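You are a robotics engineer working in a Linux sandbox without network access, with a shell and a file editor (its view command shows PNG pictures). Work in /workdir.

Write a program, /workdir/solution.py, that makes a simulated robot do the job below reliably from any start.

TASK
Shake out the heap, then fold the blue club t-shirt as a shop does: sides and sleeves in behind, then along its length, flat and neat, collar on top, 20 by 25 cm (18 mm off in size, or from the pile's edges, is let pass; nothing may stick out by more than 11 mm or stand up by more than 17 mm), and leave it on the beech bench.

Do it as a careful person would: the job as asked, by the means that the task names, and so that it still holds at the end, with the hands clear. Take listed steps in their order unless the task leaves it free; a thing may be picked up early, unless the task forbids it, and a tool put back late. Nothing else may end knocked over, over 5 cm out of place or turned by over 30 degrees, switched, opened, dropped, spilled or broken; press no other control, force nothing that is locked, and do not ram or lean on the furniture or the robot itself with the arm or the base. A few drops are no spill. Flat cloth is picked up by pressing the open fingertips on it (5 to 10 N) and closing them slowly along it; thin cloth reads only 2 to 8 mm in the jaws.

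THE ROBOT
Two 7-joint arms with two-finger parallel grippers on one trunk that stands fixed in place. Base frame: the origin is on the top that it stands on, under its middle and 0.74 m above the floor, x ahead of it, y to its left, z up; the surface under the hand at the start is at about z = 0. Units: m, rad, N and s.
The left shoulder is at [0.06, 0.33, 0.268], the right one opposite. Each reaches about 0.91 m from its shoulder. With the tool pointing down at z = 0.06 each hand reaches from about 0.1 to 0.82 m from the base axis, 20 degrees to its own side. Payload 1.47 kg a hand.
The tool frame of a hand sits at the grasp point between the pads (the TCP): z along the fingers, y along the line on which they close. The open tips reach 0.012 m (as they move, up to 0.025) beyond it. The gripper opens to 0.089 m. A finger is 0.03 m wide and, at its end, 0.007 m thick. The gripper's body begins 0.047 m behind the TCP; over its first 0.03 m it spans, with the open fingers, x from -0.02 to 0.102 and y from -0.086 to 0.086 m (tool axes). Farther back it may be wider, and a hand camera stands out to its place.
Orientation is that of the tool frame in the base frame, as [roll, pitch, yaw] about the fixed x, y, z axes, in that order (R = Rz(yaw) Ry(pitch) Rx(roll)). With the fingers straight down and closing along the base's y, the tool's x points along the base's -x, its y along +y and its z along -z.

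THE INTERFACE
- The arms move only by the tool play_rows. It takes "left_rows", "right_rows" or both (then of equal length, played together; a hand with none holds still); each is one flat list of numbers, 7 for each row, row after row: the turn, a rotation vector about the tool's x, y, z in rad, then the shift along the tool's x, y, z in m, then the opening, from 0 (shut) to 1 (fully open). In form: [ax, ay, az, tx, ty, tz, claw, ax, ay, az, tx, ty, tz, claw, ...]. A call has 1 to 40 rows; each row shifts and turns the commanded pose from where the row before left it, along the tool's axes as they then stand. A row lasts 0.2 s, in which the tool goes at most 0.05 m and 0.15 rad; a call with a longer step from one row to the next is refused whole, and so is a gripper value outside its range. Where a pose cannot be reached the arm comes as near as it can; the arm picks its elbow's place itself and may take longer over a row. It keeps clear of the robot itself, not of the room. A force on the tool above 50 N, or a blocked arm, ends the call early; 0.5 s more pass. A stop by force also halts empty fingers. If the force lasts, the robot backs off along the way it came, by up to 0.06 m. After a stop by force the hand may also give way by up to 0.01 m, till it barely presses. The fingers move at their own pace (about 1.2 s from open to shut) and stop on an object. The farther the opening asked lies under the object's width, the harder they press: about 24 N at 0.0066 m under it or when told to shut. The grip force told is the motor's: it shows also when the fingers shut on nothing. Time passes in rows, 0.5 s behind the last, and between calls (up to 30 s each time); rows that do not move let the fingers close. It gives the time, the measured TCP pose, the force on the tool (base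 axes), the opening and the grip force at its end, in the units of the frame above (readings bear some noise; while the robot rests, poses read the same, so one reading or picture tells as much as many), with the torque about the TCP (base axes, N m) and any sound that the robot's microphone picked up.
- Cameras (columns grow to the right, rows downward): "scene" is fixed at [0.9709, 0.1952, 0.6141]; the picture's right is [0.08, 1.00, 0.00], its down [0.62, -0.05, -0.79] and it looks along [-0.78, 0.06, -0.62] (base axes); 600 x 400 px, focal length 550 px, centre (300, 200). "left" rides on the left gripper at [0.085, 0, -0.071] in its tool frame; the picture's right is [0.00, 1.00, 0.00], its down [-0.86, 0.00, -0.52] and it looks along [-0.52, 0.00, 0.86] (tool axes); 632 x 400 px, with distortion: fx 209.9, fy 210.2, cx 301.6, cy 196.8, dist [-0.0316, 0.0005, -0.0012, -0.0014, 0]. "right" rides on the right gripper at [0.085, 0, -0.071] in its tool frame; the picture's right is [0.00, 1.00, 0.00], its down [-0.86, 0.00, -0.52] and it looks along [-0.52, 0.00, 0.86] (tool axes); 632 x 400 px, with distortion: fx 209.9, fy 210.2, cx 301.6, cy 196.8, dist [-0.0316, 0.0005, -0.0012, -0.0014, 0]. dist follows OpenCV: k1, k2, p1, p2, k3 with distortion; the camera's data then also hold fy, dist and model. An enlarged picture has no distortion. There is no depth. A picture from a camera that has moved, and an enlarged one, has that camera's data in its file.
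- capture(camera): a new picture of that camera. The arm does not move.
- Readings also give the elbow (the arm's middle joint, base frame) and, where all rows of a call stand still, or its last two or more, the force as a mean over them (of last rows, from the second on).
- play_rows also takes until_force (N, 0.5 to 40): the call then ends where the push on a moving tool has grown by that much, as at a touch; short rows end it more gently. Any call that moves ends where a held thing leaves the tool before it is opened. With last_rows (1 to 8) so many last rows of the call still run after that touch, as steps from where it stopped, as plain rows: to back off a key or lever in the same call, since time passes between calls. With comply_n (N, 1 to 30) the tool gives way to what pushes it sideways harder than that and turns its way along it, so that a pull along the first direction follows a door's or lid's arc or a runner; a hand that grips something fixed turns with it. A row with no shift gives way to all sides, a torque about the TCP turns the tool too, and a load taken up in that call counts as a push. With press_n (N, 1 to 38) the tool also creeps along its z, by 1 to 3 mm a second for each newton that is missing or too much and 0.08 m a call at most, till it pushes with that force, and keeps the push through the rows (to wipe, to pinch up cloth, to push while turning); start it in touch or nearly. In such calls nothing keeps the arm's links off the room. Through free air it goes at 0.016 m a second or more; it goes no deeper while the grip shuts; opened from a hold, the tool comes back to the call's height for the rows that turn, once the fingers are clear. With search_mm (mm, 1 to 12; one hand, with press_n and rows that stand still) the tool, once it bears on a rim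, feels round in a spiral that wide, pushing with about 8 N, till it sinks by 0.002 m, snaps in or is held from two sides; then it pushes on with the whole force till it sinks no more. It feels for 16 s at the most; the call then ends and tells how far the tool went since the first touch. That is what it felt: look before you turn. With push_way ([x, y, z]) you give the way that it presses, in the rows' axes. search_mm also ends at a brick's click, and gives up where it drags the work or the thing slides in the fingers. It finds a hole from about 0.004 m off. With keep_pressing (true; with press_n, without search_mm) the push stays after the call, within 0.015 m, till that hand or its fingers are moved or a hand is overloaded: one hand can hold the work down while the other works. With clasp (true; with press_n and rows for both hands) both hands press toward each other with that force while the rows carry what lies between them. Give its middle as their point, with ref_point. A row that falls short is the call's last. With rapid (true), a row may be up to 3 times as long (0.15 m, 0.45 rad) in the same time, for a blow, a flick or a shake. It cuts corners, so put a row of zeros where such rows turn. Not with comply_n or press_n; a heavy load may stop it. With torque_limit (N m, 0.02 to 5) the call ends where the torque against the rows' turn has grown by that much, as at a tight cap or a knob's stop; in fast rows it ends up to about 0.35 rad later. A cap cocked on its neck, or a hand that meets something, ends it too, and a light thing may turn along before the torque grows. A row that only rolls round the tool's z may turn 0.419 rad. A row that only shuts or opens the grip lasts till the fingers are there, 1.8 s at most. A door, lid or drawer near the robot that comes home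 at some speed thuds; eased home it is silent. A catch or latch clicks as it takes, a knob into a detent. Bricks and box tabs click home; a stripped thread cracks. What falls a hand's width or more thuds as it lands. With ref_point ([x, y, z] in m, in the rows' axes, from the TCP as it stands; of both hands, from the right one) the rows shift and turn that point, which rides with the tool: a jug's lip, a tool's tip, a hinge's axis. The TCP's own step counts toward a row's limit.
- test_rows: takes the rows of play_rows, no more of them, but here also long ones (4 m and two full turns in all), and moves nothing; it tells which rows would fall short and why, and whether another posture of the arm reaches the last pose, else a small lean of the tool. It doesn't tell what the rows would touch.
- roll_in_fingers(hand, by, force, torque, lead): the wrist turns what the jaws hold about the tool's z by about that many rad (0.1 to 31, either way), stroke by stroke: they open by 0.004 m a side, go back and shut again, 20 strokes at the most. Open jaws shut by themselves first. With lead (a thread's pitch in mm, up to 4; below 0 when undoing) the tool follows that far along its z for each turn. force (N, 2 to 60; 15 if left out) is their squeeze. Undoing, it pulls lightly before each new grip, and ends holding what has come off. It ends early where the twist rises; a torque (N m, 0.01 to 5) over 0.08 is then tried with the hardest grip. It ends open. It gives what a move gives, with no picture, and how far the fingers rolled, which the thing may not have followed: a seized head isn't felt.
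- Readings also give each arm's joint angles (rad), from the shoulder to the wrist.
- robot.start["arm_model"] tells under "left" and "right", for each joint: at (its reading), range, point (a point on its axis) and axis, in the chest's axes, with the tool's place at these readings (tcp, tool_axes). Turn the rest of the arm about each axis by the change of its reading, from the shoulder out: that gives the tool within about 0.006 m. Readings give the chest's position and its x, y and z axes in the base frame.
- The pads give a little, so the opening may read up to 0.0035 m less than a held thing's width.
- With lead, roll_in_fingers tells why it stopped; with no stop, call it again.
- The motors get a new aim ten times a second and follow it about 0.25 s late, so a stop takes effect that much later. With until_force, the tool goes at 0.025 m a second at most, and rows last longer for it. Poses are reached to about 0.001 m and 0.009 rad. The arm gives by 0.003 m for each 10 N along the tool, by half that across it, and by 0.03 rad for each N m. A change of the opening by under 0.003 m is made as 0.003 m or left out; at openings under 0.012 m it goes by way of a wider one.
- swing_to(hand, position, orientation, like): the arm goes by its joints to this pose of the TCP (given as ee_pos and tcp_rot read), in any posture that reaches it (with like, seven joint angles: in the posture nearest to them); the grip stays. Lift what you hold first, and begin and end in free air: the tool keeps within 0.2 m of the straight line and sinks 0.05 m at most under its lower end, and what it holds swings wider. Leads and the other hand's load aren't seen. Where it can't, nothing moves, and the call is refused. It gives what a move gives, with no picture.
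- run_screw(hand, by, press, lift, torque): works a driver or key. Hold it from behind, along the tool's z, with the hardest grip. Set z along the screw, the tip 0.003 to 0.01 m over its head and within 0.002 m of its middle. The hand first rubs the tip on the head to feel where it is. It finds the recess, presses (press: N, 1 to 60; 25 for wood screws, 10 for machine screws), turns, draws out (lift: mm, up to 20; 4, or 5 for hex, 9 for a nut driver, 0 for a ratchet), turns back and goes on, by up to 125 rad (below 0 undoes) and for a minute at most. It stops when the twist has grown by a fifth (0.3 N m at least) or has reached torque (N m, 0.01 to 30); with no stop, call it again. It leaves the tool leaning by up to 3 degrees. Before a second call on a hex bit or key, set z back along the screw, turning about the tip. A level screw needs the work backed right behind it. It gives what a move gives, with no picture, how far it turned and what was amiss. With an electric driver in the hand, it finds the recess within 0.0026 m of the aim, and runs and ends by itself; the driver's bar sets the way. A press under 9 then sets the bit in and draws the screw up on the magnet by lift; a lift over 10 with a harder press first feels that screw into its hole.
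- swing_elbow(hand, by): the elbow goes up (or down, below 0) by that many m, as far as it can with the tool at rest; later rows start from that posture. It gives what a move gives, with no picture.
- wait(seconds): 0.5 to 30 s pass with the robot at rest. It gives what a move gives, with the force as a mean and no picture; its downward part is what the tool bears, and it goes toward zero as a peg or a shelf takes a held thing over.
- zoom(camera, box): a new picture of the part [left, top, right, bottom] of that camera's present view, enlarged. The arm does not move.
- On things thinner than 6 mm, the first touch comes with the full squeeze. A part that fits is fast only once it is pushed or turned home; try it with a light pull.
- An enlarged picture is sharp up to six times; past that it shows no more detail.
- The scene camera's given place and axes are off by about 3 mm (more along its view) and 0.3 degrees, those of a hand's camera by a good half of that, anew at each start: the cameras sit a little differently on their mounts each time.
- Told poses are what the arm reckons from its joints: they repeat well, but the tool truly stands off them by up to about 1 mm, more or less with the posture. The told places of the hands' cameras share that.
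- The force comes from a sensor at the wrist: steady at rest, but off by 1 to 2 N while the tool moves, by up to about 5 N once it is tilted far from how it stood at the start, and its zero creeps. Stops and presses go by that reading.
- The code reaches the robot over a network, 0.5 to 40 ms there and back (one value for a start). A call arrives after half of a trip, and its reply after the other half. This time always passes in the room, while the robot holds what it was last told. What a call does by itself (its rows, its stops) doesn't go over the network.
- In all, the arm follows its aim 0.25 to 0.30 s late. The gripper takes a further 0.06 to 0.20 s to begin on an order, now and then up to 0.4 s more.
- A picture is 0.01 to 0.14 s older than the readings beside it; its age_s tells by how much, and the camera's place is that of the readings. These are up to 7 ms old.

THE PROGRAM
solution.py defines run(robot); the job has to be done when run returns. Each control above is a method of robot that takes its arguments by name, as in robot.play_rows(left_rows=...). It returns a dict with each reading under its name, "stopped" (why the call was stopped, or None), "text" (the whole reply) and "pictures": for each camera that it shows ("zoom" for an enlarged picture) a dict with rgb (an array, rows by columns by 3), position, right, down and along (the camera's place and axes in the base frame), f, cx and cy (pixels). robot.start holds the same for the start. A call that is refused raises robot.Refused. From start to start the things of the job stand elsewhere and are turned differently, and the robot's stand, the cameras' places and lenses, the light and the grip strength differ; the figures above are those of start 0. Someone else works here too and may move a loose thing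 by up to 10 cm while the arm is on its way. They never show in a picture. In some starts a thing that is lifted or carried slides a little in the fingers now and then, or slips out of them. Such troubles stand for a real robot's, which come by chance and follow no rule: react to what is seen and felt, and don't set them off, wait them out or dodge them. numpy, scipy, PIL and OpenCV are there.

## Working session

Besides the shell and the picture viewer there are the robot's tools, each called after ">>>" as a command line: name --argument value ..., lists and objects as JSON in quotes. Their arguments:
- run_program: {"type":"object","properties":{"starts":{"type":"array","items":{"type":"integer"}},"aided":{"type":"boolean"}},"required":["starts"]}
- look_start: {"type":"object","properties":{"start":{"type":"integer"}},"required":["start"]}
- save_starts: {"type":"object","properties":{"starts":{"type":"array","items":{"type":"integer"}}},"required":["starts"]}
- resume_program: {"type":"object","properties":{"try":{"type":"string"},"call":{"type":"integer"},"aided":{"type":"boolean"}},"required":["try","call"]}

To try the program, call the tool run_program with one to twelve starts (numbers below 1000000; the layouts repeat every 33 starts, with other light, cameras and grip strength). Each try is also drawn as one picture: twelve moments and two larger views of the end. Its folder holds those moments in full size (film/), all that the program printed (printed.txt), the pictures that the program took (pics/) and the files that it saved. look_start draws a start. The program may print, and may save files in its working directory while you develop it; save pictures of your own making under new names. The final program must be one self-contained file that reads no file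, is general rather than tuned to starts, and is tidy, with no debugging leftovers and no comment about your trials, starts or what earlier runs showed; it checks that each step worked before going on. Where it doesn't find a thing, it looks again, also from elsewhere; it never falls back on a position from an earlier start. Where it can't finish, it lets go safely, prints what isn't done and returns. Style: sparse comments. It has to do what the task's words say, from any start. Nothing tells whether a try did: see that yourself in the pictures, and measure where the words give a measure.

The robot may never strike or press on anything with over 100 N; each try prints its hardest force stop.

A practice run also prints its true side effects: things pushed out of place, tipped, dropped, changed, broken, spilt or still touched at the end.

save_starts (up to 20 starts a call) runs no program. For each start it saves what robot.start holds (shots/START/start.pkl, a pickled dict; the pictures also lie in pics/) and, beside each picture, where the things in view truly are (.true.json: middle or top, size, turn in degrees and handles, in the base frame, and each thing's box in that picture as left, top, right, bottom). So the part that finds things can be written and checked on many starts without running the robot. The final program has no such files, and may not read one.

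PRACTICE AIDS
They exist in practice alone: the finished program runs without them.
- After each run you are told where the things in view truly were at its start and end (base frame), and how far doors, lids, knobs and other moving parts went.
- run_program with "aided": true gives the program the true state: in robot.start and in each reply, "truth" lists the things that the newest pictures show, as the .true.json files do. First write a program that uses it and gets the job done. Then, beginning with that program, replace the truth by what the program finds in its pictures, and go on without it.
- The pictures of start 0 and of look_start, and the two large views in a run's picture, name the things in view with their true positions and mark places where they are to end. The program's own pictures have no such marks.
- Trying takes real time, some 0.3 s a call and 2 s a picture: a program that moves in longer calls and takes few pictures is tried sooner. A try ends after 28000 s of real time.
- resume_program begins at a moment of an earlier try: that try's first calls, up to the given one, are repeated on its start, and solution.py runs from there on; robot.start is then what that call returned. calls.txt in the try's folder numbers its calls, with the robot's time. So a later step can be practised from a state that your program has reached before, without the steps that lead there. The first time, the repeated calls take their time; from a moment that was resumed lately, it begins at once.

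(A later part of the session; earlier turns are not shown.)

View /workdir/pics/m.png

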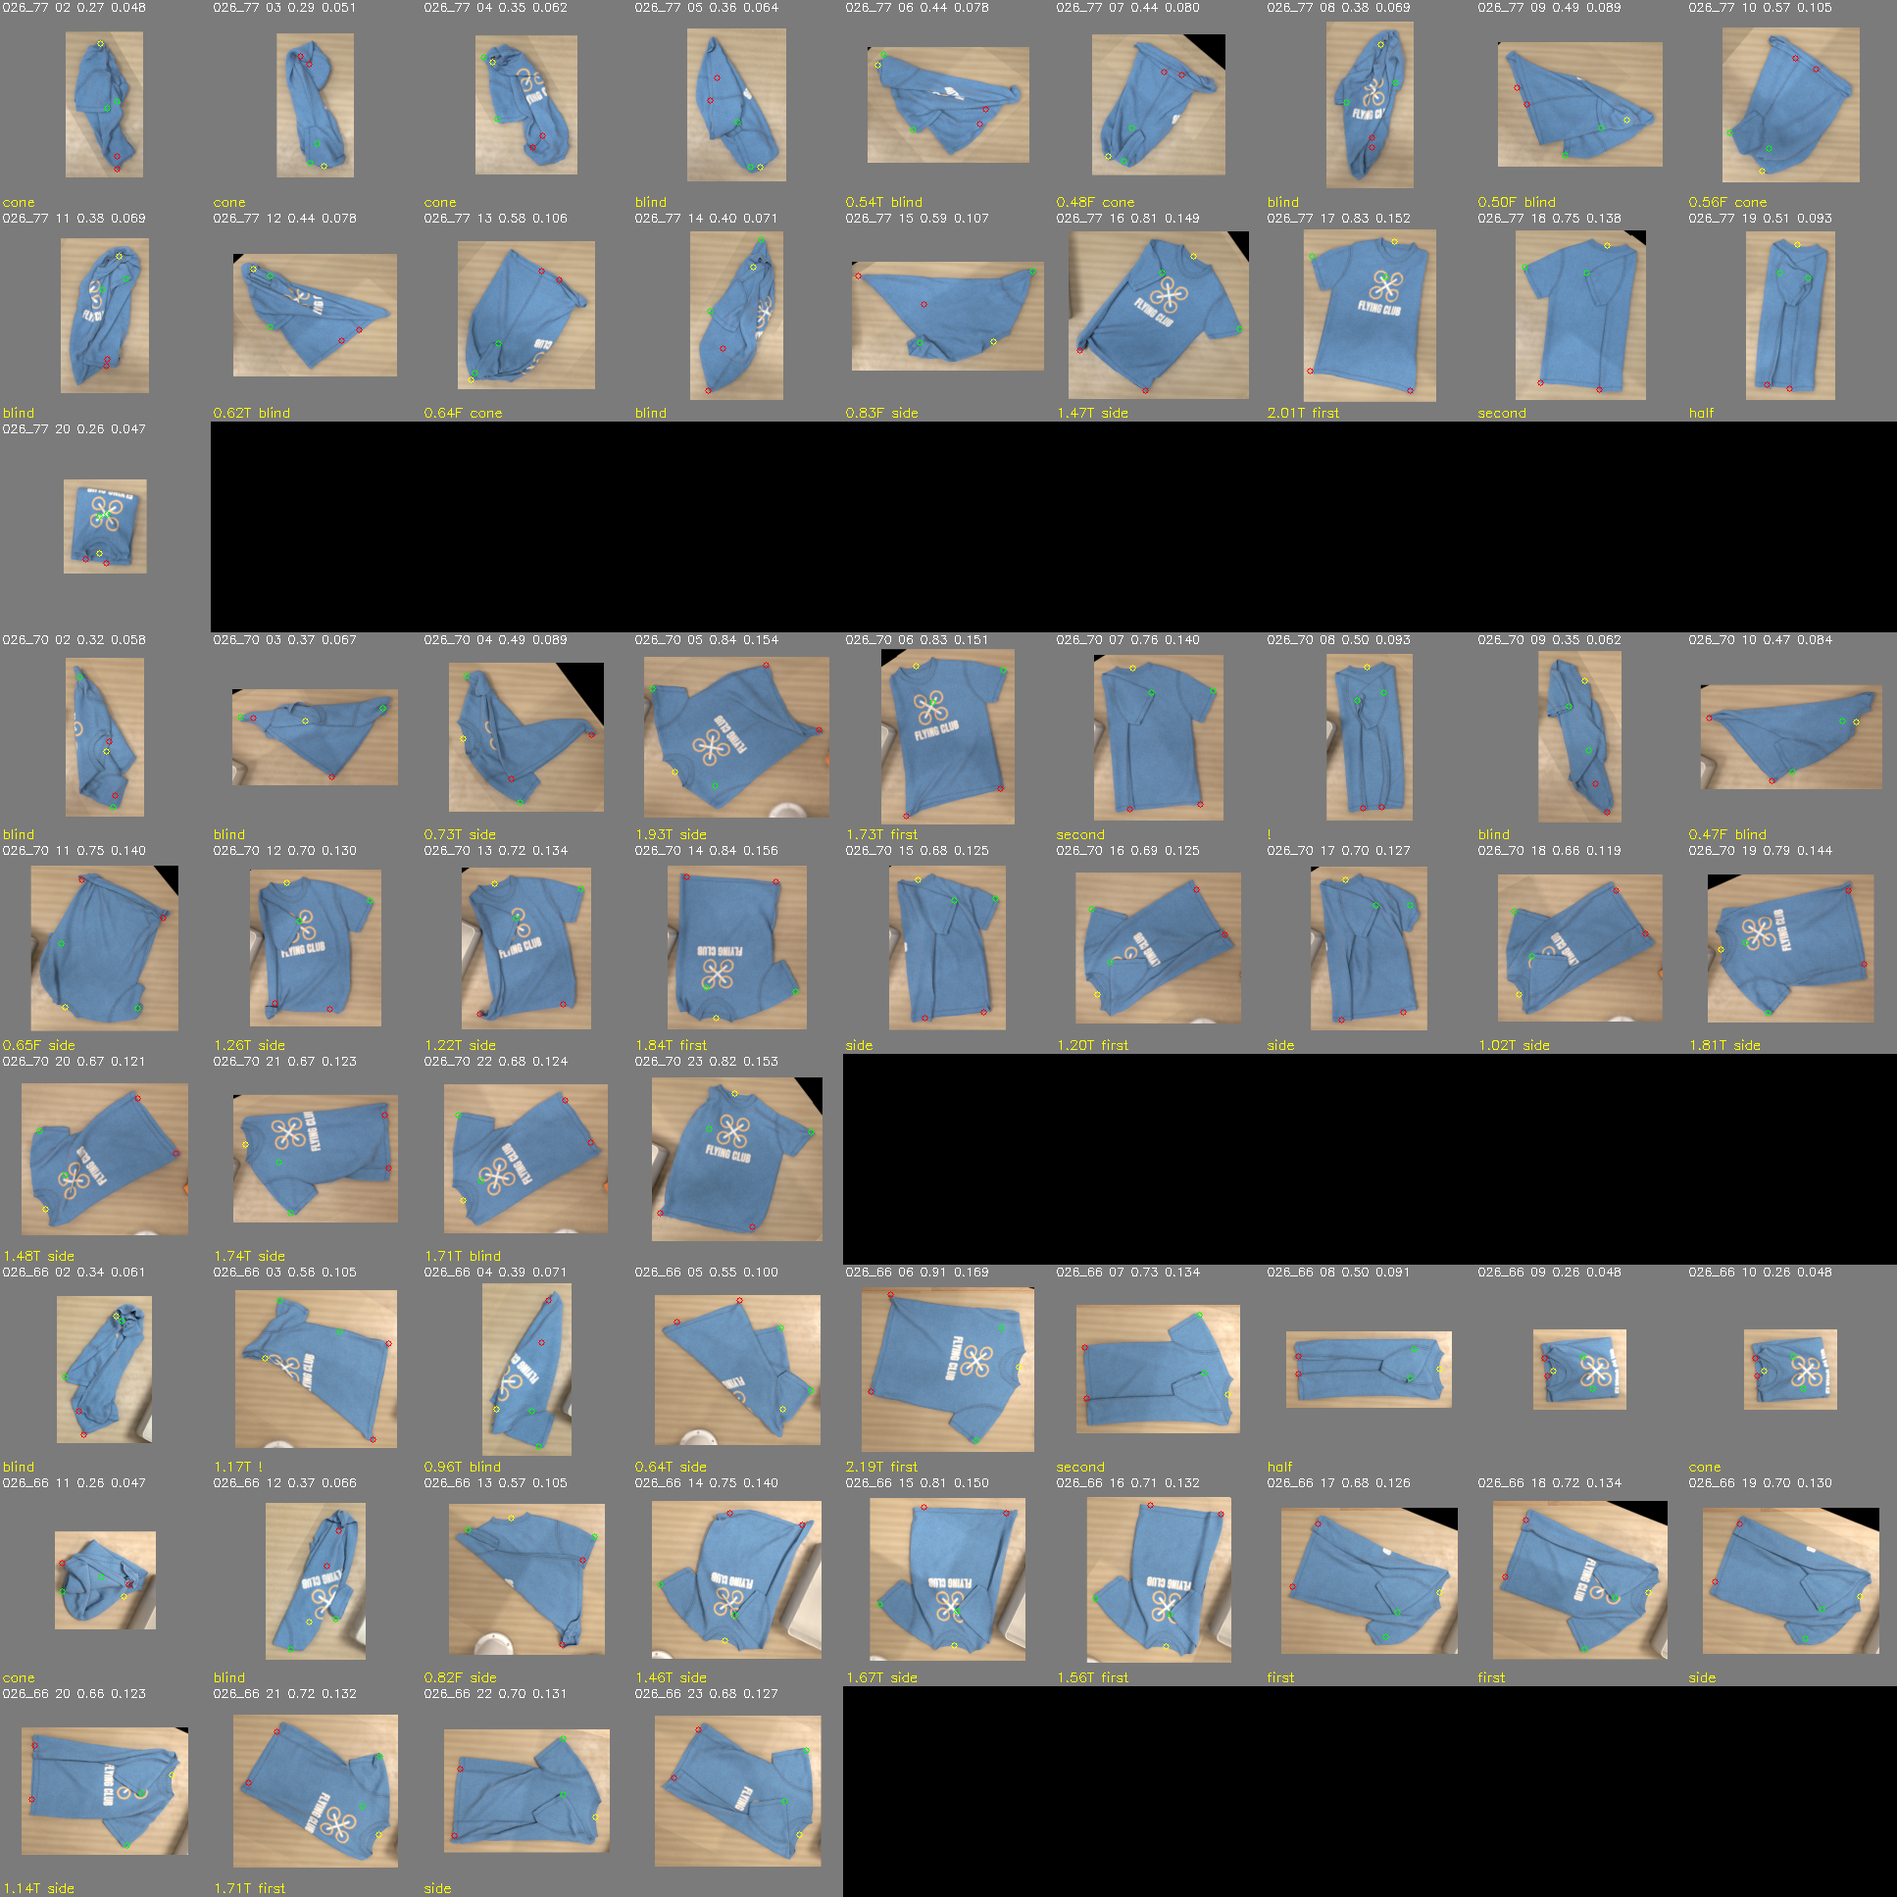

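```bash
cd /workdir && cat t_big.py && cat src/b_tee.py && python t_big.py 480 0.7 4 026:70:14 026:70:15 026:70:16 026:70:17 026:66:16 026:66:17 026:66:18 026:66:19 026:66:21 026:66:22 026:66:6 026:66:7
```

```text
from t_looks import *
px=int(sys.argv[1]); span=float(sys.argv[2]); cols=int(sys.argv[3])
fs=[a if a.endswith('.pkl') else 'runs/%s_start%s/look%02d.pkl'%(*a.split(':')[:2],int(a.split(':')[2])) for a in sys.argv[4:]]
save(grid([view(f,px,span) for f in fs],cols))


def resample(points, step):
    run = np.r_[0, np.cumsum(norm(np.diff(points, axis=0)))]
    return np.stack([np.interp(np.arange(0, run[-1], step), run, points[:, k]) for k in (0, 1)], 1)


def outward(ring, reach):
    return -perp(unit(np.roll(ring, -reach, 0) - np.roll(ring, reach, 0)))


def mirrored(half):
    return np.r_[half, half[::-1] * [-1, 1]]


# The shirt laid flat, as (across, up from the middle of the hem).
HEM, ARMPIT, CUFF, SLEEVE, SEAM, COLLAR, NECK = map(np.array, (
    (0.177, 0), (0.177, 0.291), (0.211, 0.279), (0.267, 0.371), (0.149, 0.451), (0.053, 0.494), (0, 0.477)))
TEE = mirrored(np.array([(0, 0), HEM, ARMPIT, CUFF, SLEEVE, SEAM, (0.066, 0.478), COLLAR, (0.027, 0.481), NECK]))
TEE_AREA = 0.181
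TEE_RING = resample(TEE, 0.006)
TEE_OUT = outward(TEE_RING, 1)
TEE_GRID = Grid((-0.6, -0.4), (0.6, 0.9), 0.004)
TEE_DEPTH = TEE_GRID.depth(cv2.fillPoly(np.zeros(TEE_GRID.shape, np.uint8), [np.rint(TEE_GRID.index(TEE)[:, ::-1]).astype(int)], 1) > 0)


def on_print(uv):
    """How near points of the front lie to its lettering and to its rings."""
    text = norm(np.maximum(np.abs(uv - [0, 0.269]) - [0.07, 0.013], 0))
    rings = np.abs(norm(np.abs(uv - [0, 0.349]) - 0.028) - 0.02)
    cross = norm(np.maximum(np.abs(uv - [0, 0.349]) - 0.03, 0))
    return np.minimum(text, cross + 0.004), rings


class Tee:
    """The flat shirt's outline put at some place and turn on what is seen."""

    def __init__(self, hem, up, right, front=False):
        self.hem, self.up, self.right, self.front = hem, up, right, front

    def other_side(self):
        return Tee(self.hem, self.up, -self.right, self.front)

    def at(self, uv):
        return self.hem + self.turned(uv)

    def turned(self, uv):
        uv = np.asarray(uv)
        return uv[..., :1] * self.right + uv[..., 1:] * self.up

    def own(self, xy):
        return (xy - self.hem) @ np.array([self.right, self.up]).T

    def match(self, shape, part, slack):
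        """For points of the outline: how well the seen outline runs along them, and where."""
        points, out = self.at(TEE_RING[part]), self.turned(TEE_OUT[part])
        ring, ring_out = shape.outline[::2], shape.out[::2]
        misfit = (norm(points[:, None] - ring) / slack) ** 2 + (1 - out @ ring_out.T) / 0.1
        i = misfit.argmin(1)
        return np.exp(-0.5 * misfit[np.arange(len(i)), i]), ring[i]

    def snug(self, shape, part=slice(None), slacks=(0.02, 0.015, 0.01, 0.01)):
        tee = self
        for slack in slacks:
            weight, seen = tee.match(shape, part, slack)
            points, out = tee.at(TEE_RING[part]), tee.turned(TEE_OUT[part])
            pivot = points.mean(0)
            rows = np.c_[out, dot(perp(points - pivot), out) / 0.1]
            step = np.linalg.solve(rows.T * weight @ rows + 0.5 * np.eye(3), rows.T * weight @ dot(seen - points, out))
            turn = step[2] / 0.1
            spin = np.array([way(turn), perp(way(turn))])
            tee = Tee(pivot + step[:2] + (tee.hem - pivot) @ spin, tee.up @ spin, tee.right @ spin, tee.front)
        return tee

    def rate(self, shape):
        self.fits = self.match(shape, slice(None), 0.01)[0]
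        self.spill = (TEE_GRID.at(TEE_DEPTH, self.own(shape.cells)) < -0.015).mean() * shape.area
        white, orange = on_print(self.own(shape.white))[0], on_print(self.own(shape.orange))[1]
        self.printed = (np.exp(-(white / 0.01) ** 2).sum() + np.exp(-(orange / 0.008) ** 2).sum()) * 0.004 ** 2
        self.front = self.printed > 0.0003
        self.score = (0.006 * (self.fits * np.where(TEE_RING[:, 1] > 0.27, 1.3, 1)).sum() - 12 * self.spill
                      + 150 * self.printed)
        return self.score


def recognise(shape):
    """The place of the flat outline that explains the picture best."""
    grid = Grid(shape.middle - 0.6, shape.middle + 0.6, 0.008)
    ring, out = shape.outline[::3], shape.out[::3]
    found = []
    for turn in np.radians(np.arange(0, 360, 5)):
        tee = Tee(np.zeros(2), way(turn), -perp(way(turn)))
        i, j = np.nonzero(out @ tee.turned(TEE_OUT).T > 0.96)
        cells = np.clip(np.rint(grid.index(ring[i] - tee.at(TEE_RING[j]))).astype(int), 0, min(grid.shape) - 1)
        votes = np.zeros(grid.shape, np.float32)
        np.add.at(votes, tuple(cells.T), 1)
        votes = cv2.GaussianBlur(votes, (0, 0), 1.2)
        peaks = np.argwhere((votes == ndimage.maximum_filter(votes, 5)) & (votes > 0.4 * votes.max()))
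        for peak in sorted(peaks, key=lambda p: -votes[tuple(p)])[:6]:
            found.append(Tee(grid.xy(peak), tee.up, tee.right))
    found = [tee.snug(shape) for tee in sorted(found, key=lambda t: -t.rate(shape))[:30]]
    return max(found, key=lambda t: t.rate(shape))
```

```bash
cd /workdir && cat src/c_plan.py
```

```text
LINK_RADII = np.array([0.085, 0.085, 0.085, 0.05, 0.05, 0.06, 0.06, 0.055, 0.06])
MAST = np.array([-0.21, 0])   # how the robot's mast leans, for each metre of height
ELBOW_BACK = -0.08   # an elbow farther back may meet a wall


def arm_points(hand, p):
    """Points along an arm whose hand is at p, the elbow third, and the span from its shoulder to its wrist."""
    shoulder, tip, tilt = np.r_[SHOULDER[hand], SHOULDER_Z], p[..., :3], col(norm(p[..., 4:6]))
    back = np.concatenate([-unit(p[..., 4:6]) * np.sin(tilt), np.cos(tilt)], -1)
    top = tip + 0.272 * back
    out = unit((top - shoulder) * [1, 1, 0])
    wrist = top - 0.076 * unit(out - col(dot(out, back)) * back)
    span = norm(wrist - shoulder)
    rise = np.arcsin(unit(wrist - shoulder)[..., 2]) + np.arccos(np.clip((span ** 2 - 0.0344) / (0.596 * span), -1, 1))
    elbow = shoulder + 0.298 * (col(np.cos(rise)) * out + col(np.sin(rise)) * UP)
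    points = ([shoulder + (elbow - shoulder) * t for t in (0.4, 0.7)] + [elbow + (wrist - elbow) * t for t in (0, 0.35, 0.7, 1)]
              + [tip + back * t for t in (0.29, 0.19, 0.1)])
    return np.stack(points, -2), span


def strain(bench, poses):
    """How far the hands at these poses lack reach or room, in metres."""
    total, arms = 0, []
    for hand, p in poses.items():
        points, span = arm_points(hand, p)
        xy, flat = p[..., :2], points[..., :2]
        reach = 1.5 * over(span, ARM) + 6 * over(span, ARM + 0.02) + 0.4 * over(0.275, span) + over(0.2, span)
        body = over(0.12, norm(flat - points[..., 2:] * MAST).min(-1)) + over(0.21, norm(flat - SHOULDER[other(hand)]).min(-1))
        body = body + 2 * over(0.17, norm(xy - SHOULDER[hand]))
        walls = over(0.12, bench.wall(xy)) + 3 * over(ELBOW_BACK + 0.02, flat[..., 2, 0])
        low = 2 * over(0.08, bench.air(xy - 0.09 * p[..., 4:6])) + 2 * over(0.035, bench.room(xy))
        total = total + reach + body + walls + (p[..., 2] < 0.06) * low
        arms.append(points.astype(np.float32))
    if len(arms) == 2:
        gap = (norm(arms[0][..., None, :] - arms[1][..., None, :, :]) - LINK_RADII - col(LINK_RADII)).min((-1, -2))
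        gap = gap - 0.035 * (poses["left"][..., 2] > 0.3)
        inside = [SIDE[h] * dot(perp(unit(poses[h][..., :2] - SHOULDER[h])), poses[other(h)][..., :2] - SHOULDER[h])
                  for h in HANDS]
        crossed = over(np.minimum(*inside), -0.03)
        total = total + 0.5 * over(0.015, gap) + 3 * over(-0.005, gap) + 2 * crossed
    return total


def upright(bench, spots, dislike=0.012):
    """Poses at (xy, z, ridge) for each hand, leaning only along the ridge so that both fingers are level; their strain."""
    tilts = np.array([0, 0.2, -0.2, 0.4, -0.4])
    poses, cost = {}, 0
    for axis, (hand, (xy, z, ridge)) in enumerate(spots.items()):
        tilt = tilts.reshape([-1 if k == axis else 1 for k in range(1 + np.ndim(xy))])
        poses[hand] = pose(xy, z, heading(ridge), col(tilt) * ridge)
        cost = cost + dislike * np.abs(tilt)
    cost = cost + strain(bench, poses)
    rest = cost.shape[2:]
    best = (*np.unravel_index(cost.reshape(-1, *rest).argmin(0), cost.shape[:2]), *np.indices(rest))
    return {h: np.broadcast_to(p, (*cost.shape, 7))[best] for h, p in poses.items()}, cost[best]


def bite(p):
    """The shift that brings the lower corners of leaning fingers to where their middles were."""
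    return np.r_[0.011 * unit(p[4:6]), np.zeros(5)]


def pinch_strain(bench, left, right, ridge):
    return upright(bench, {"left": (left, 0, ridge), "right": (right, 0, ridge)})[1]


HAND_OUTLINE = np.array([(0.12, 0.025), (0.12, -0.025), (0.06, 0), (0.035, 0.075), (0.035, -0.075), (0, 0.075),
                         (0, -0.075), (-0.03, 0.07), (-0.03, -0.07), (-0.04, 0.03), (-0.04, -0.03)])
HAND_SPINE = np.array([(0, -0.05), (0, -0.025), (0, 0), (0, 0.025), (0, 0.05), (0.03, 0), (0.06, 0), (0.09, 0)])
POSTS = [(SHOULDER["left"], 0.08), (SHOULDER["right"], 0.08), (np.zeros(2), 0.05)]
NUDGES = np.array([r * way(k * np.pi / 4) for r in (0, 0.05, 0.1) for k in range(8 if r else 1)])


def on_hand(p, points):
    p, (ahead, aside) = p[..., None, :], points.T
    return p[..., :2] - 0.09 * p[..., 4:6] + col(ahead) * way(p[..., 3]) + col(aside) * perp(way(p[..., 3]))


def knock(bench, p):
    """How much too near the gripper or its camera comes to a wall, a post of the robot or something on the bench."""
    outline, z, lean = on_hand(p, HAND_OUTLINE), p[..., 2:3], p[..., None, 4:6]
    low = z + 0.072 + dot(outline - p[..., None, :2], lean) < TUB_Z + 0.007
    posts = sum(over(radius, norm(outline - xy)) for xy, radius in POSTS)
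    return (over(0.025, bench.wall(outline)) + (z < 0.3) * posts + low * over(0.008, bench.air(outline))).max(-1)


def awkwardness(bench, hand, points):
    """What it costs to go through these poses with the camera on the side that they give."""
    out = heading(points[..., :2] - SHOULDER[hand])
    twist = np.abs(wrap(points[0, ..., 3] - out[0]) - wrap(out - out[0]))
    return (np.interp(knock(bench, points).max(0), (0, 0.008, 0.1), (0, 0.03, 1.3))
            + 0.5 * over(twist[0], WRIST_TURN - 0.1) + 0.06 * over(twist.max(0), WRIST_TURN))


def hands_apart(p, q):
    return norm(on_hand(p, HAND_SPINE)[:, None] - on_hand(q, HAND_SPINE)).min() - 0.07


def elbow_clear(hand, points):
    between = np.linspace(points[:-1], points[1:], 8)
    return arm_points(hand, between)[0][..., 2, 0].min() > ELBOW_BACK


def hovers(bench, poses):
    """Poses in free air about over those given, from which the arms can swing freely."""
    choices, cost = {}, 0
    for axis, (hand, p) in enumerate(poses.items()):
        xy = p[:2] + NUDGES
        above = airborne(hand, xy, max(p[2], CLEAR_Z), p[3]) + np.r_[np.zeros(6), p[6]]
        own = (0.05 * norm(NUDGES) + over(0.17, bench.wall(xy)) + over(0.25, norm(xy - SHOULDER[other(hand)]))
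               + 2 * knock(bench, above))
        choices[hand], cost = np.expand_dims(above, 1 - axis), cost + np.expand_dims(own, 1 - axis)
    cost = cost + 2 * strain(bench, choices)
    if len(choices) == 2:
        cost = cost + 0.5 * over(0.32, norm(choices["left"][..., :2] - choices["right"][..., :2]))
    best = np.unravel_index(cost.argmin(), cost.shape)
    return {h: np.broadcast_to(p, (*cost.shape, 7))[best] for h, p in choices.items()}


def turn_wrists(bench, ways):
    """The ways again, with each hand at a half turn that keeps its wrist in range and its camera clear; best first."""
    options = {}
    for hand, points in ways.items():
        options[hand] = []
        for half in range(-4, 5):
            turned = np.array(points) + [0, 0, 0, half * np.pi, 0, 0, 0]
            out = heading(turned[:, :2] - SHOULDER[hand])
            twist = np.abs(turned[:, 3] - out)
            turned[:, 3] = np.clip(turned[:, 3], out - WRIST_TURN, out + WRIST_TURN)
            worst = knock(bench, turned).max()
            if twist[0] <= WRIST_TURN and worst < 0.012 and elbow_clear(hand, turned):
                cost = 3 * worst + 0.04 * over(twist.max(), WRIST_TURN) + 0.004 * over(twist.max(), 1.6)
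                options[hand].append((cost, list(turned)))
    found = []
    for choice in itertools.product(*options.values()):
        costs, points = zip(*choice)
        gap = min(map(hands_apart, *points)) if len(points) == 2 else 1
        if gap > 0.012:
            found.append((sum(costs) + 0.3 * over(0.09, gap), dict(zip(ways, points))))
    return [ways for _, ways in sorted(found, key=lambda f: f[0])]


WORK_SPOT = np.array([0.45, 0.0])
Place = namedtuple("Place", "cost middle trail across")


def placed(place, across, behind):
    return place.middle + across * place.across + behind * place.trail


class Places:
    """Every place and turn at which cloth might be laid, to be costed all at once."""

    def __init__(self, bench, sides):
        self.bench = bench
        xy = Grid((0.1, -0.6), (0.75, 0.65), 0.015).points().reshape(-1, 2)
        xy = xy[bench.room(xy) > 0.02]
        trails = way(np.radians(np.arange(0, 360, 6)))
        i, j, k = np.indices((len(xy), len(trails), len(sides))).reshape(3, -1)
        self.middle, self.trail = xy[i], trails[j]
        self.across = perp(self.trail) * col(sides)[k]
        self.cost = 0.02 * norm(placed(self, 0, 0.14) - WORK_SPOT)

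    def need_reach(self, hand, across, behind):
        xy = placed(self, across, behind)
        reach = norm(xy - SHOULDER[hand])
        self.cost += over(reach, 0.73) + over(0.27, reach) + over(0.035, self.bench.room(xy))

    def need_room(self, points):
        for across, behind, weight in points:
            room = self.bench.room(placed(self, across, behind))
            self.cost += weight * (over(0.012, room) + 0.03 * over(0.05, room))

    def need_air(self, points):
        self.cost += np.max([over(0.035, self.bench.air(placed(self, *point))) for point in points], 0)

    def need_paths(self, paths):
        for steps in zip(*paths.values()):
            poses = {h: airborne(h, placed(self, across, behind), z) for h, (across, behind, z) in zip(paths, steps)}
            self.cost += strain(self.bench, poses)

    def keep(self, count):
        chosen = np.argsort(self.cost)[:count]
        self.middle, self.trail, self.across, self.cost = (
            v[chosen] for v in (self.middle, self.trail, self.across, self.cost))

    def ranked(self, count):
        """The cheapest places, each well apart from those before it."""
        cost, found = self.cost.copy(), []
        for _ in range(count):
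            i = np.argmin(cost)
            found.append(Place(self.cost[i], self.middle[i], self.trail[i], self.across[i]))
            cost[(norm(self.middle - self.middle[i]) < 0.025) & (dot(self.trail, self.trail[i]) > 0.98)] = np.inf
        return [place for place in found if place.cost < found[0].cost + 0.08]


def trailing(drop, drag=0.08):
    """The hands' way, as (behind their last place, height), that lays hanging cloth out behind them."""
    return [(drop + drag + 0.02, drop + 0.03), (drop + 0.4 * drag - 0.12, drop - 0.12), (0.04, 0.035), (0, 0.014)]


CONE = 0.55
CONE_PATH = trailing(CONE, 0.06)


def plan_cone(bench, hand, takers):
    """Where one hand should trail the hanging shirt out, so that one of the takers reaches its head, the other hand its tail."""
    places = Places(bench, [1])
    places.need_reach(hand, 0, 0)
    places.keep(50000)
    places.need_room([(a, b, 1) for a, b in ((0, 0.13), (0.06, 0.25), (-0.06, 0.25), (0.08, 0.42), (-0.08, 0.42), (0, CONE))])
    places.need_air([(0, CONE_PATH[0][0])])
    places.keep(15000)
    places.need_paths({hand: [(0, *step) for step in CONE_PATH]})
    places.keep(3000)
    ends = [placed(places, 0, 0), placed(places, 0, CONE - 0.03)]
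    places.cost += np.min([pinch_strain(bench, *ends[::SIDE[h]], places.trail) for h in takers], 0)
    return places.ranked(3)


def plan_lay(bench, hold):
    """Places for laying down what two hands hold, cheapest first."""
    places = Places(bench, hold.sides)
    paths = hold.paths(hold.span)
    for hand, path in paths.items():
        places.need_reach(hand, *path[-1][:2])
    places.keep(25000)
    places.need_room(hold.cloth)
    places.need_air(hold.swept())
    places.keep(8000)
    places.need_paths(paths)
    places.keep(2500)
    hold.look_ahead(places)
    return places.ranked(5)


def plan_tub(bench, goals):
    """Ways for one hand to slide the tub by its wall to each goal, as (strain, hand, first pose, last poses)."""
    middle, turn = bench.tub
    for hand, k, aside, s in itertools.product(HANDS, range(4), (-0.05, 0, 0.05), (1, -1)):
        out = way(turn + k * np.pi / 2)
        wall = TUB[k % 2] / 2 * out + aside * perp(out)
        first, last = (pose(xy + wall, TUB_Z - 0.024, heading(s * perp(out))) for xy in (middle, goals))
        points = np.array([first + (last - first) * t for t in (0, 0.5, 1)])
        cost = strain(bench, {hand: points}).sum(0) + 10 * awkwardness(bench, hand, points)
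        yield cost + 0.1 * abs(aside), hand, first, last
```

View /workdir/pics/m.png

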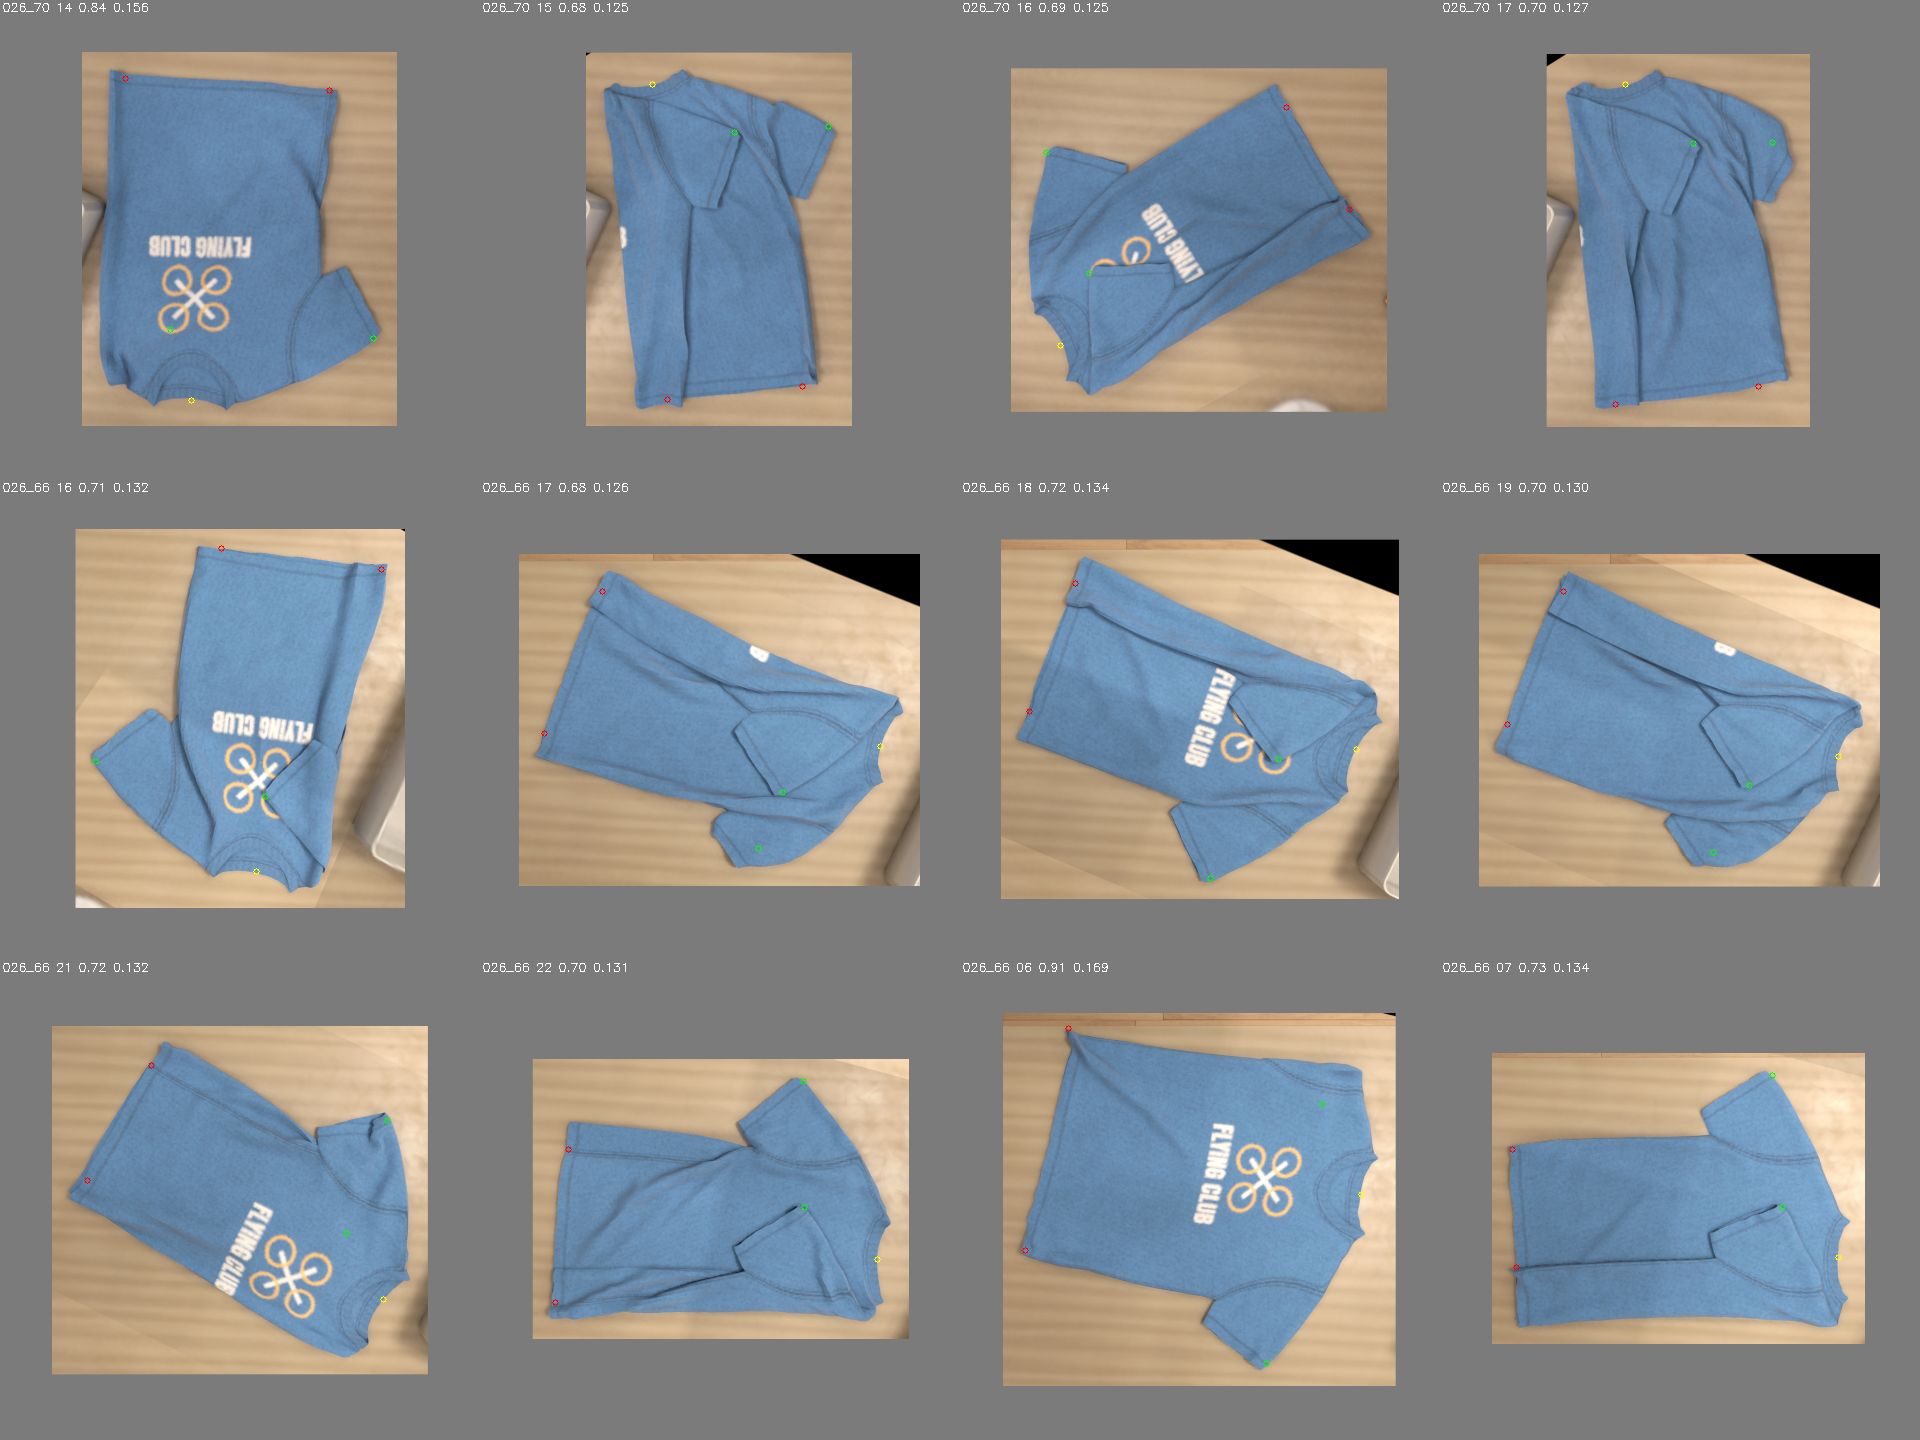

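```bash
cd /workdir && grep -n -E "LOOK (14|15|16|17) " runs/026_start70/log.txt | cut -c1-200; awk '/LOOK 14 /,/LOOK 16 /' runs/026_start70/log.txt | cut -c1-330; ls runs/026_start70/pics | wc -l
```

```text
308:[4294] LOOK 14 521.5 right area 0.156 [{}, {'top_z': 0.034, 'own_corners': [[0.622, -0.204, 0.005], [0.64, 0.093, 0.002], [0.273, 0.028, 0.002], [0.26, -0.268, 0.007]], 'lies_open': 0.84, 'neck': 
330:[4681] LOOK 15 569.8 right area 0.125 [{}, {'top_z': 0.03, 'own_corners': [[0.191, -0.159, 0.002], [0.171, 0.038, 0.005], [0.561, -0.059, 0.014], [0.57, -0.197, 0.001]], 'lies_open': 0.68, 'neck':
356:[5066] LOOK 16 613.0 right area 0.125 [{}, {'top_z': 0.03, 'own_corners': [[0.4, -0.405, 0.008], [0.549, -0.312, 0.002], [0.483, 0.038, 0.007], [0.307, -0.025, 0.005]], 'lies_open': 0.69, 'neck': 
378:[5521] LOOK 17 659.8 right area 0.127 [{}, {'top_z': 0.029, 'own_corners': [[0.2, -0.147, 0.002], [0.174, 0.061, 0.008], [0.554, -0.053, 0.019], [0.556, -0.168, 0.001]], 'lies_open': 0.7, 'neck': 
[4294] LOOK 14 521.5 right area 0.156 [{}, {'top_z': 0.034, 'own_corners': [[0.622, -0.204, 0.005], [0.64, 0.093, 0.002], [0.273, 0.028, 0.002], [0.26, -0.268, 0.007]], 'lies_open': 0.84, 'neck': [0.17, -0.003, 0.002]}, {'centre': [0.369, 0.284, 0.043]}]
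[4296]   tub check 0.49732503 0.49732503 [0.002, -0.002]
[4298]   tee 1.844 True 4.684
[4298]   flat side [0.965, 0.964, 0.455]
[4298]   fold line [0.995, 0.896]
[4298]   flat side [0.887, 0.899, 0.625]
[4298]   fold line [0.98, 0.929]
[4298]   first (('right', -1), np.float64(6.21), 0.0) (('left', 1), np.float64(0.0), 0.005) (('right', 1), np.float64(2.86), 0.018) (('left', -1), np.float64(1.69), 0.0)
[4304]   try first 0.018  [0.4, 0.09] [0.105, -0.995] [0.995, 0.105]
[4313]    swing 532.5 l [0.183, 0.073, 0.159, -0.05, -0.085, 0.183, 1.0] [0.8, -0.4, 0.3, 2.5, 0.1, 1.2, 1.0] 
[4318]    swing 536.0 r [0.593, 0.086, 0.16, 3.092, 0.039, 0.035, 1.0] [0.6, 0.7, 0.1, 1.1, -0.1, 1.2, -2.4] 
[4319]    play 537.6 1 {} l [0.184, 0.073, 0.16] 0.044 [0.1, -0.5, 0.3] [0.8, -0.4, 0.3, 2.5, 0.1, 1.2, 1.0] -0.01 r [0.593, 0.086, 0.16] 0.044 [0.0, 0.0, 0.3] [0.6, 0.7, 0.1, 1.1, -0.1, 1.2, -2.4] 0.25 
[4331]    play 539.7 4 {} l [0.183, 0.074, 0.008] 0.044 [0.9, -0.9, 1.0] [0.7, 0.0, 0.2, 2.7, 0.4, 0.8, 0.5] 0.1 r [0.628, 0.05, 0.009] 0.044 [0.4, 0.2, 0.1] [0.5, 1.0, 0.1, 1.1, -0.1, 1.0, -2.5] 0.29 
[4373]    play 543.0 5 {'press_n': 7} l [0.183, 0.072, 0.007] 0.004 [1.7, -0.1, 6.0] [0.7, 0.0, 0.2, 2.7, 0.4, 0.8, 0.5] 0.1 r [0.63, 0.052, 0.002] 0.004 [-0.8, -0.9, 7.6] [0.5, 1.0, 0.1, 1.1, -0.1, 1.0, -2.5] 0.29 
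[4502]    play 552.0 38 {} l [0.643, -0.08, 0.426] 0.004 [-1.2, 1.2, -2.5] [0.9, 0.4, -0.4, 1.1, 0.2, 1.1, -2.5] 0.18 r [0.197, -0.128, 0.426] 0.003 [0.7, 0.7, -0.5] [0.2, -0.5, 0.5, 1.7, 0.1, 2.1, 0.6] -0.03 
[4539]    play 553.8 6 {'rapid': True} l [0.643, -0.081, 0.431] 0.004 [-1.5, 1.1, -2.7] [0.9, 0.4, -0.4, 1.1, 0.2, 1.0, -2.5] 0.18 r [0.197, -0.128, 0.431] 0.004 [0.9, 0.8, -0.5] [0.2, -0.4, 0.5, 1.7, 0.1, 2.2, 0.6] -0.03 
[4641]    play 559.8 27 {} l [0.623, 0.112, 0.01] 0.004 [-0.1, -0.1, 0.0] [0.6, 0.7, -0.3, 1.6, 0.3, 0.8, -2.8] 0.26 r [0.177, 0.067, 0.01] 0.004 [0.4, -0.1, 0.9] [0.4, 0.3, 0.9, 2.4, -0.4, 0.6, 1.5] 0.16 
[4666]    play 562.4 9 {} l [0.586, 0.178, 0.16] 0.045 [0.0, 0.2, 0.5] [0.6, 0.3, -0.4, 1.8, 0.1, 1.1, -2.8] 0.18 r [0.173, 0.096, 0.16] 0.044 [0.4, 0.1, 0.0] [0.2, -0.1, 1.1, 2.2, 0.1, 1.0, 1.1] 0.04 
[4666] DID first 562.4
[4671]    swing 566.3 l [0.409, 0.419, 0.33, 0.246, 0.002, 0.002, 0.5] [-0.2, -0.4, -0.0, 2.1, -0.0, 1.5, 0.0] 
[4674]    swing 568.3 r [0.395, -0.12, 0.51, 0.557, 0.213, 0.137, 0.5] [0.6, -0.3, 0.0, 1.5, 0.0, 1.7, -0.0] 
[4675]    play 569.8 1 {} l [0.409, 0.419, 0.33] 0.089 [0.3, -0.1, -0.4] [-0.2, -0.4, -0.0, 2.1, -0.0, 1.5, 0.0] -0.0 r [0.395, -0.121, 0.51] 0.089 [0.2, -0.3, 0.1] [0.6, -0.3, 0.0, 1.5, 0.0, 1.7, -0.0] 0.02 
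[4681] LOOK 15 569.8 right area 0.125 [{}, {'top_z': 0.03, 'own_corners': [[0.191, -0.159, 0.002], [0.171, 0.038, 0.005], [0.561, -0.059, 0.014], [0.57, -0.197, 0.001]], 'lies_open': 0.68, 'neck': [0.631, 0.06, 0.002]}, {'centre': [0.369, 0.284, 0.043]}]
[4682]   tub check 0.5190762 0.5190762 [0.002, -0.002]
[4684]   expected 0.981 0.0 False
[4684] STRIP [0.264, 0.459] [0.003, 0.012, 0.064, 0.018] 1.027 [[-0.135, 0.132], [-0.133, 0.132], [-0.131, 0.13], [-0.132, 0.189], [-0.134, 0.152]]
[4684]   flat side [0.691, 0.888, 0.477]
[4684] FIRST [0.691, 0.888, 0.477] 0.003 [-0.094, -0.064] 0.016 [0.255, 0.362]
[4684]   first
[4685]     planned (('left', 1), True) 4.336 0.103
[4685]     planned (('left', 1), False) 4.408 0.037
[4685]   option (('left', 1), False) 4.408 0.037 [0.618, -0.035] [0.1, 0.451] [0.203, -0.105] [0.1, 0.016]
[4686]   try side 0.037  [0.265, -0.225] [0.866, 0.5] [-0.5, 0.866]
[4694]    swing 575.9 l [0.583, -0.0, 0.16, -2.976, -0.001, 0.004, 1.0] [0.5, 0.5, 0.1, 1.4, -0.0, 1.2, -2.4] 
[4699]    swing 577.9 r [0.192, -0.107, 0.16, 0.165, -0.144, -0.239, 1.0] [1.0, -0.4, 0.0, 2.5, 0.0, 1.3, 0.9] 
[4702]    play 579.4 1 {} l [0.583, 0.0, 0.16] 0.044 [0.3, 0.0, -0.1] [0.5, 0.5, 0.1, 1.4, -0.0, 1.2, -2.4] 0.23 r [0.192, -0.107, 0.16] 0.044 [0.7, 0.6, 0.1] [1.0, -0.4, 0.0, 2.5, 0.0, 1.3, 0.9] 0.02 
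[4717]    play 581.5 4 {} l [0.618, -0.035, 0.009] 0.044 [-0.2, -0.2, -0.2] [0.5, 0.9, 0.1, 1.2, -0.1, 1.0, -2.4] 0.29 r [0.193, -0.108, 0.008] 0.044 [0.8, 0.5, -0.1] [1.0, -0.0, -0.1, 2.7, 0.3, 0.8, 0.4] 0.09 
[4813]    play 587.9 5 {'press_n': 7} l [0.621, -0.036, 0.003] 0.005 [-0.4, 1.3, 7.4] [0.5, 0.9, 0.1, 1.2, -0.1, 1.0, -2.4] 0.29 r [0.192, -0.106, 0.007] 0.004 [1.0, -0.8, 6.5] [1.0, -0.0, -0.1, 2.7, 0.3, 0.8, 0.4] 0.09 
[4885]    play 591.9 12 {'rapid': True} l [0.326, 0.045, 0.414] 0.004 [0.5, -0.1, -0.2] [0.6, -0.2, 0.2, 1.7, 0.0, 1.7, -0.3] 0.04 r [0.532, -0.307, 0.416] 0.004 [0.5, 0.5, 0.0] [1.2, 0.2, -1.3, 1.3, 0.2, 1.8, -2.2] 0.14 
[4911]    play 594.0 10 {'until_force': 2.5} l [0.311, 0.07, 0.413] 0.004 [1.1, -1.7, -0.6] [0.6, -0.3, 0.2, 1.8, 0.1, 1.7, -0.3] 0.02 r [0.545, -0.331, 0.416] 0.004 [-0.6, 1.7, -0.3] [1.0, 0.3, -1.3, 1.3, 0.3, 1.8, -2.3] 0.16 stopped in row 8 (right hand): the force on the tool changed by as much as was asked; the commanded pos
[4911]   taut 0.435 0.421 0.463
[4947]    play 597.4 10 {'rapid': True} l [0.317, 0.064, 0.419] 0.004 [0.7, -0.4, -0.3] [0.6, -0.3, 0.2, 1.7, 0.0, 1.7, -0.3] 0.03 r [0.541, -0.323, 0.418] 0.004 [0.1, 0.3, -0.1] [1.1, 0.3, -1.3, 1.3, 0.3, 1.8, -2.3] 0.15 
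[5026]    play 603.3 23 {} l [0.154, -0.032, 0.014] 0.004 [0.3, -0.3, 0.1] [0.8, 0.1, 0.5, 2.6, -0.1, 0.5, 0.3] 0.09 r [0.378, -0.418, 0.014] 0.004 [0.4, 0.3, 0.2] [1.5, 0.2, -1.7, 2.7, 0.3, 0.5, -2.6] 0.12 
[5048]    play 605.7 6 {} l [0.154, -0.032, 0.16] 0.044 [0.0, -0.1, 0.0] [0.8, -0.3, 0.5, 2.5, 0.2, 1.0, 0.1] 0.01 r [0.378, -0.417, 0.161] 0.044 [0.2, 0.1, 0.0] [1.9, 0.6, -2.3, 2.5, 0.5, 1.2, -2.8] 0.05 
[5048] DID side 605.7
[5051]    swing 607.6 l [0.409, 0.421, 0.331, 0.248, 0.002, -0.007, 0.5] [-0.2, -0.4, -0.0, 2.1, 0.0, 1.5, -0.0] 
[5058]    swing 611.5 r [0.403, -0.144, 0.51, 0.496, 0.225, 0.12, 0.5] [0.5, -0.3, -0.0, 1.5, -0.0, 1.7, 0.0] 
[5060]    play 613.0 1 {} l [0.41, 0.419, 0.33] 0.089 [-0.2, -0.1, 0.1] [-0.2, -0.4, -0.0, 2.1, -0.0, 1.5, 0.0] -0.0 r [0.403, -0.144, 0.51] 0.089 [0.2, -0.3, 0.2] [0.5, -0.3, -0.0, 1.5, -0.0, 1.7, 0.0] 0.02 
[5066] LOOK 16 613.0 right area 0.125 [{}, {'top_z': 0.03, 'own_corners': [[0.4, -0.405, 0.008], [0.549, -0.312, 0.002], [0.483, 0.038, 0.007], [0.307, -0.025, 0.005]], 'lies_open': 0.69, 'neck': [0.202, 0.017, 0.002]}, {'centre': [0.369, 0.284, 0.043]}]
406
```

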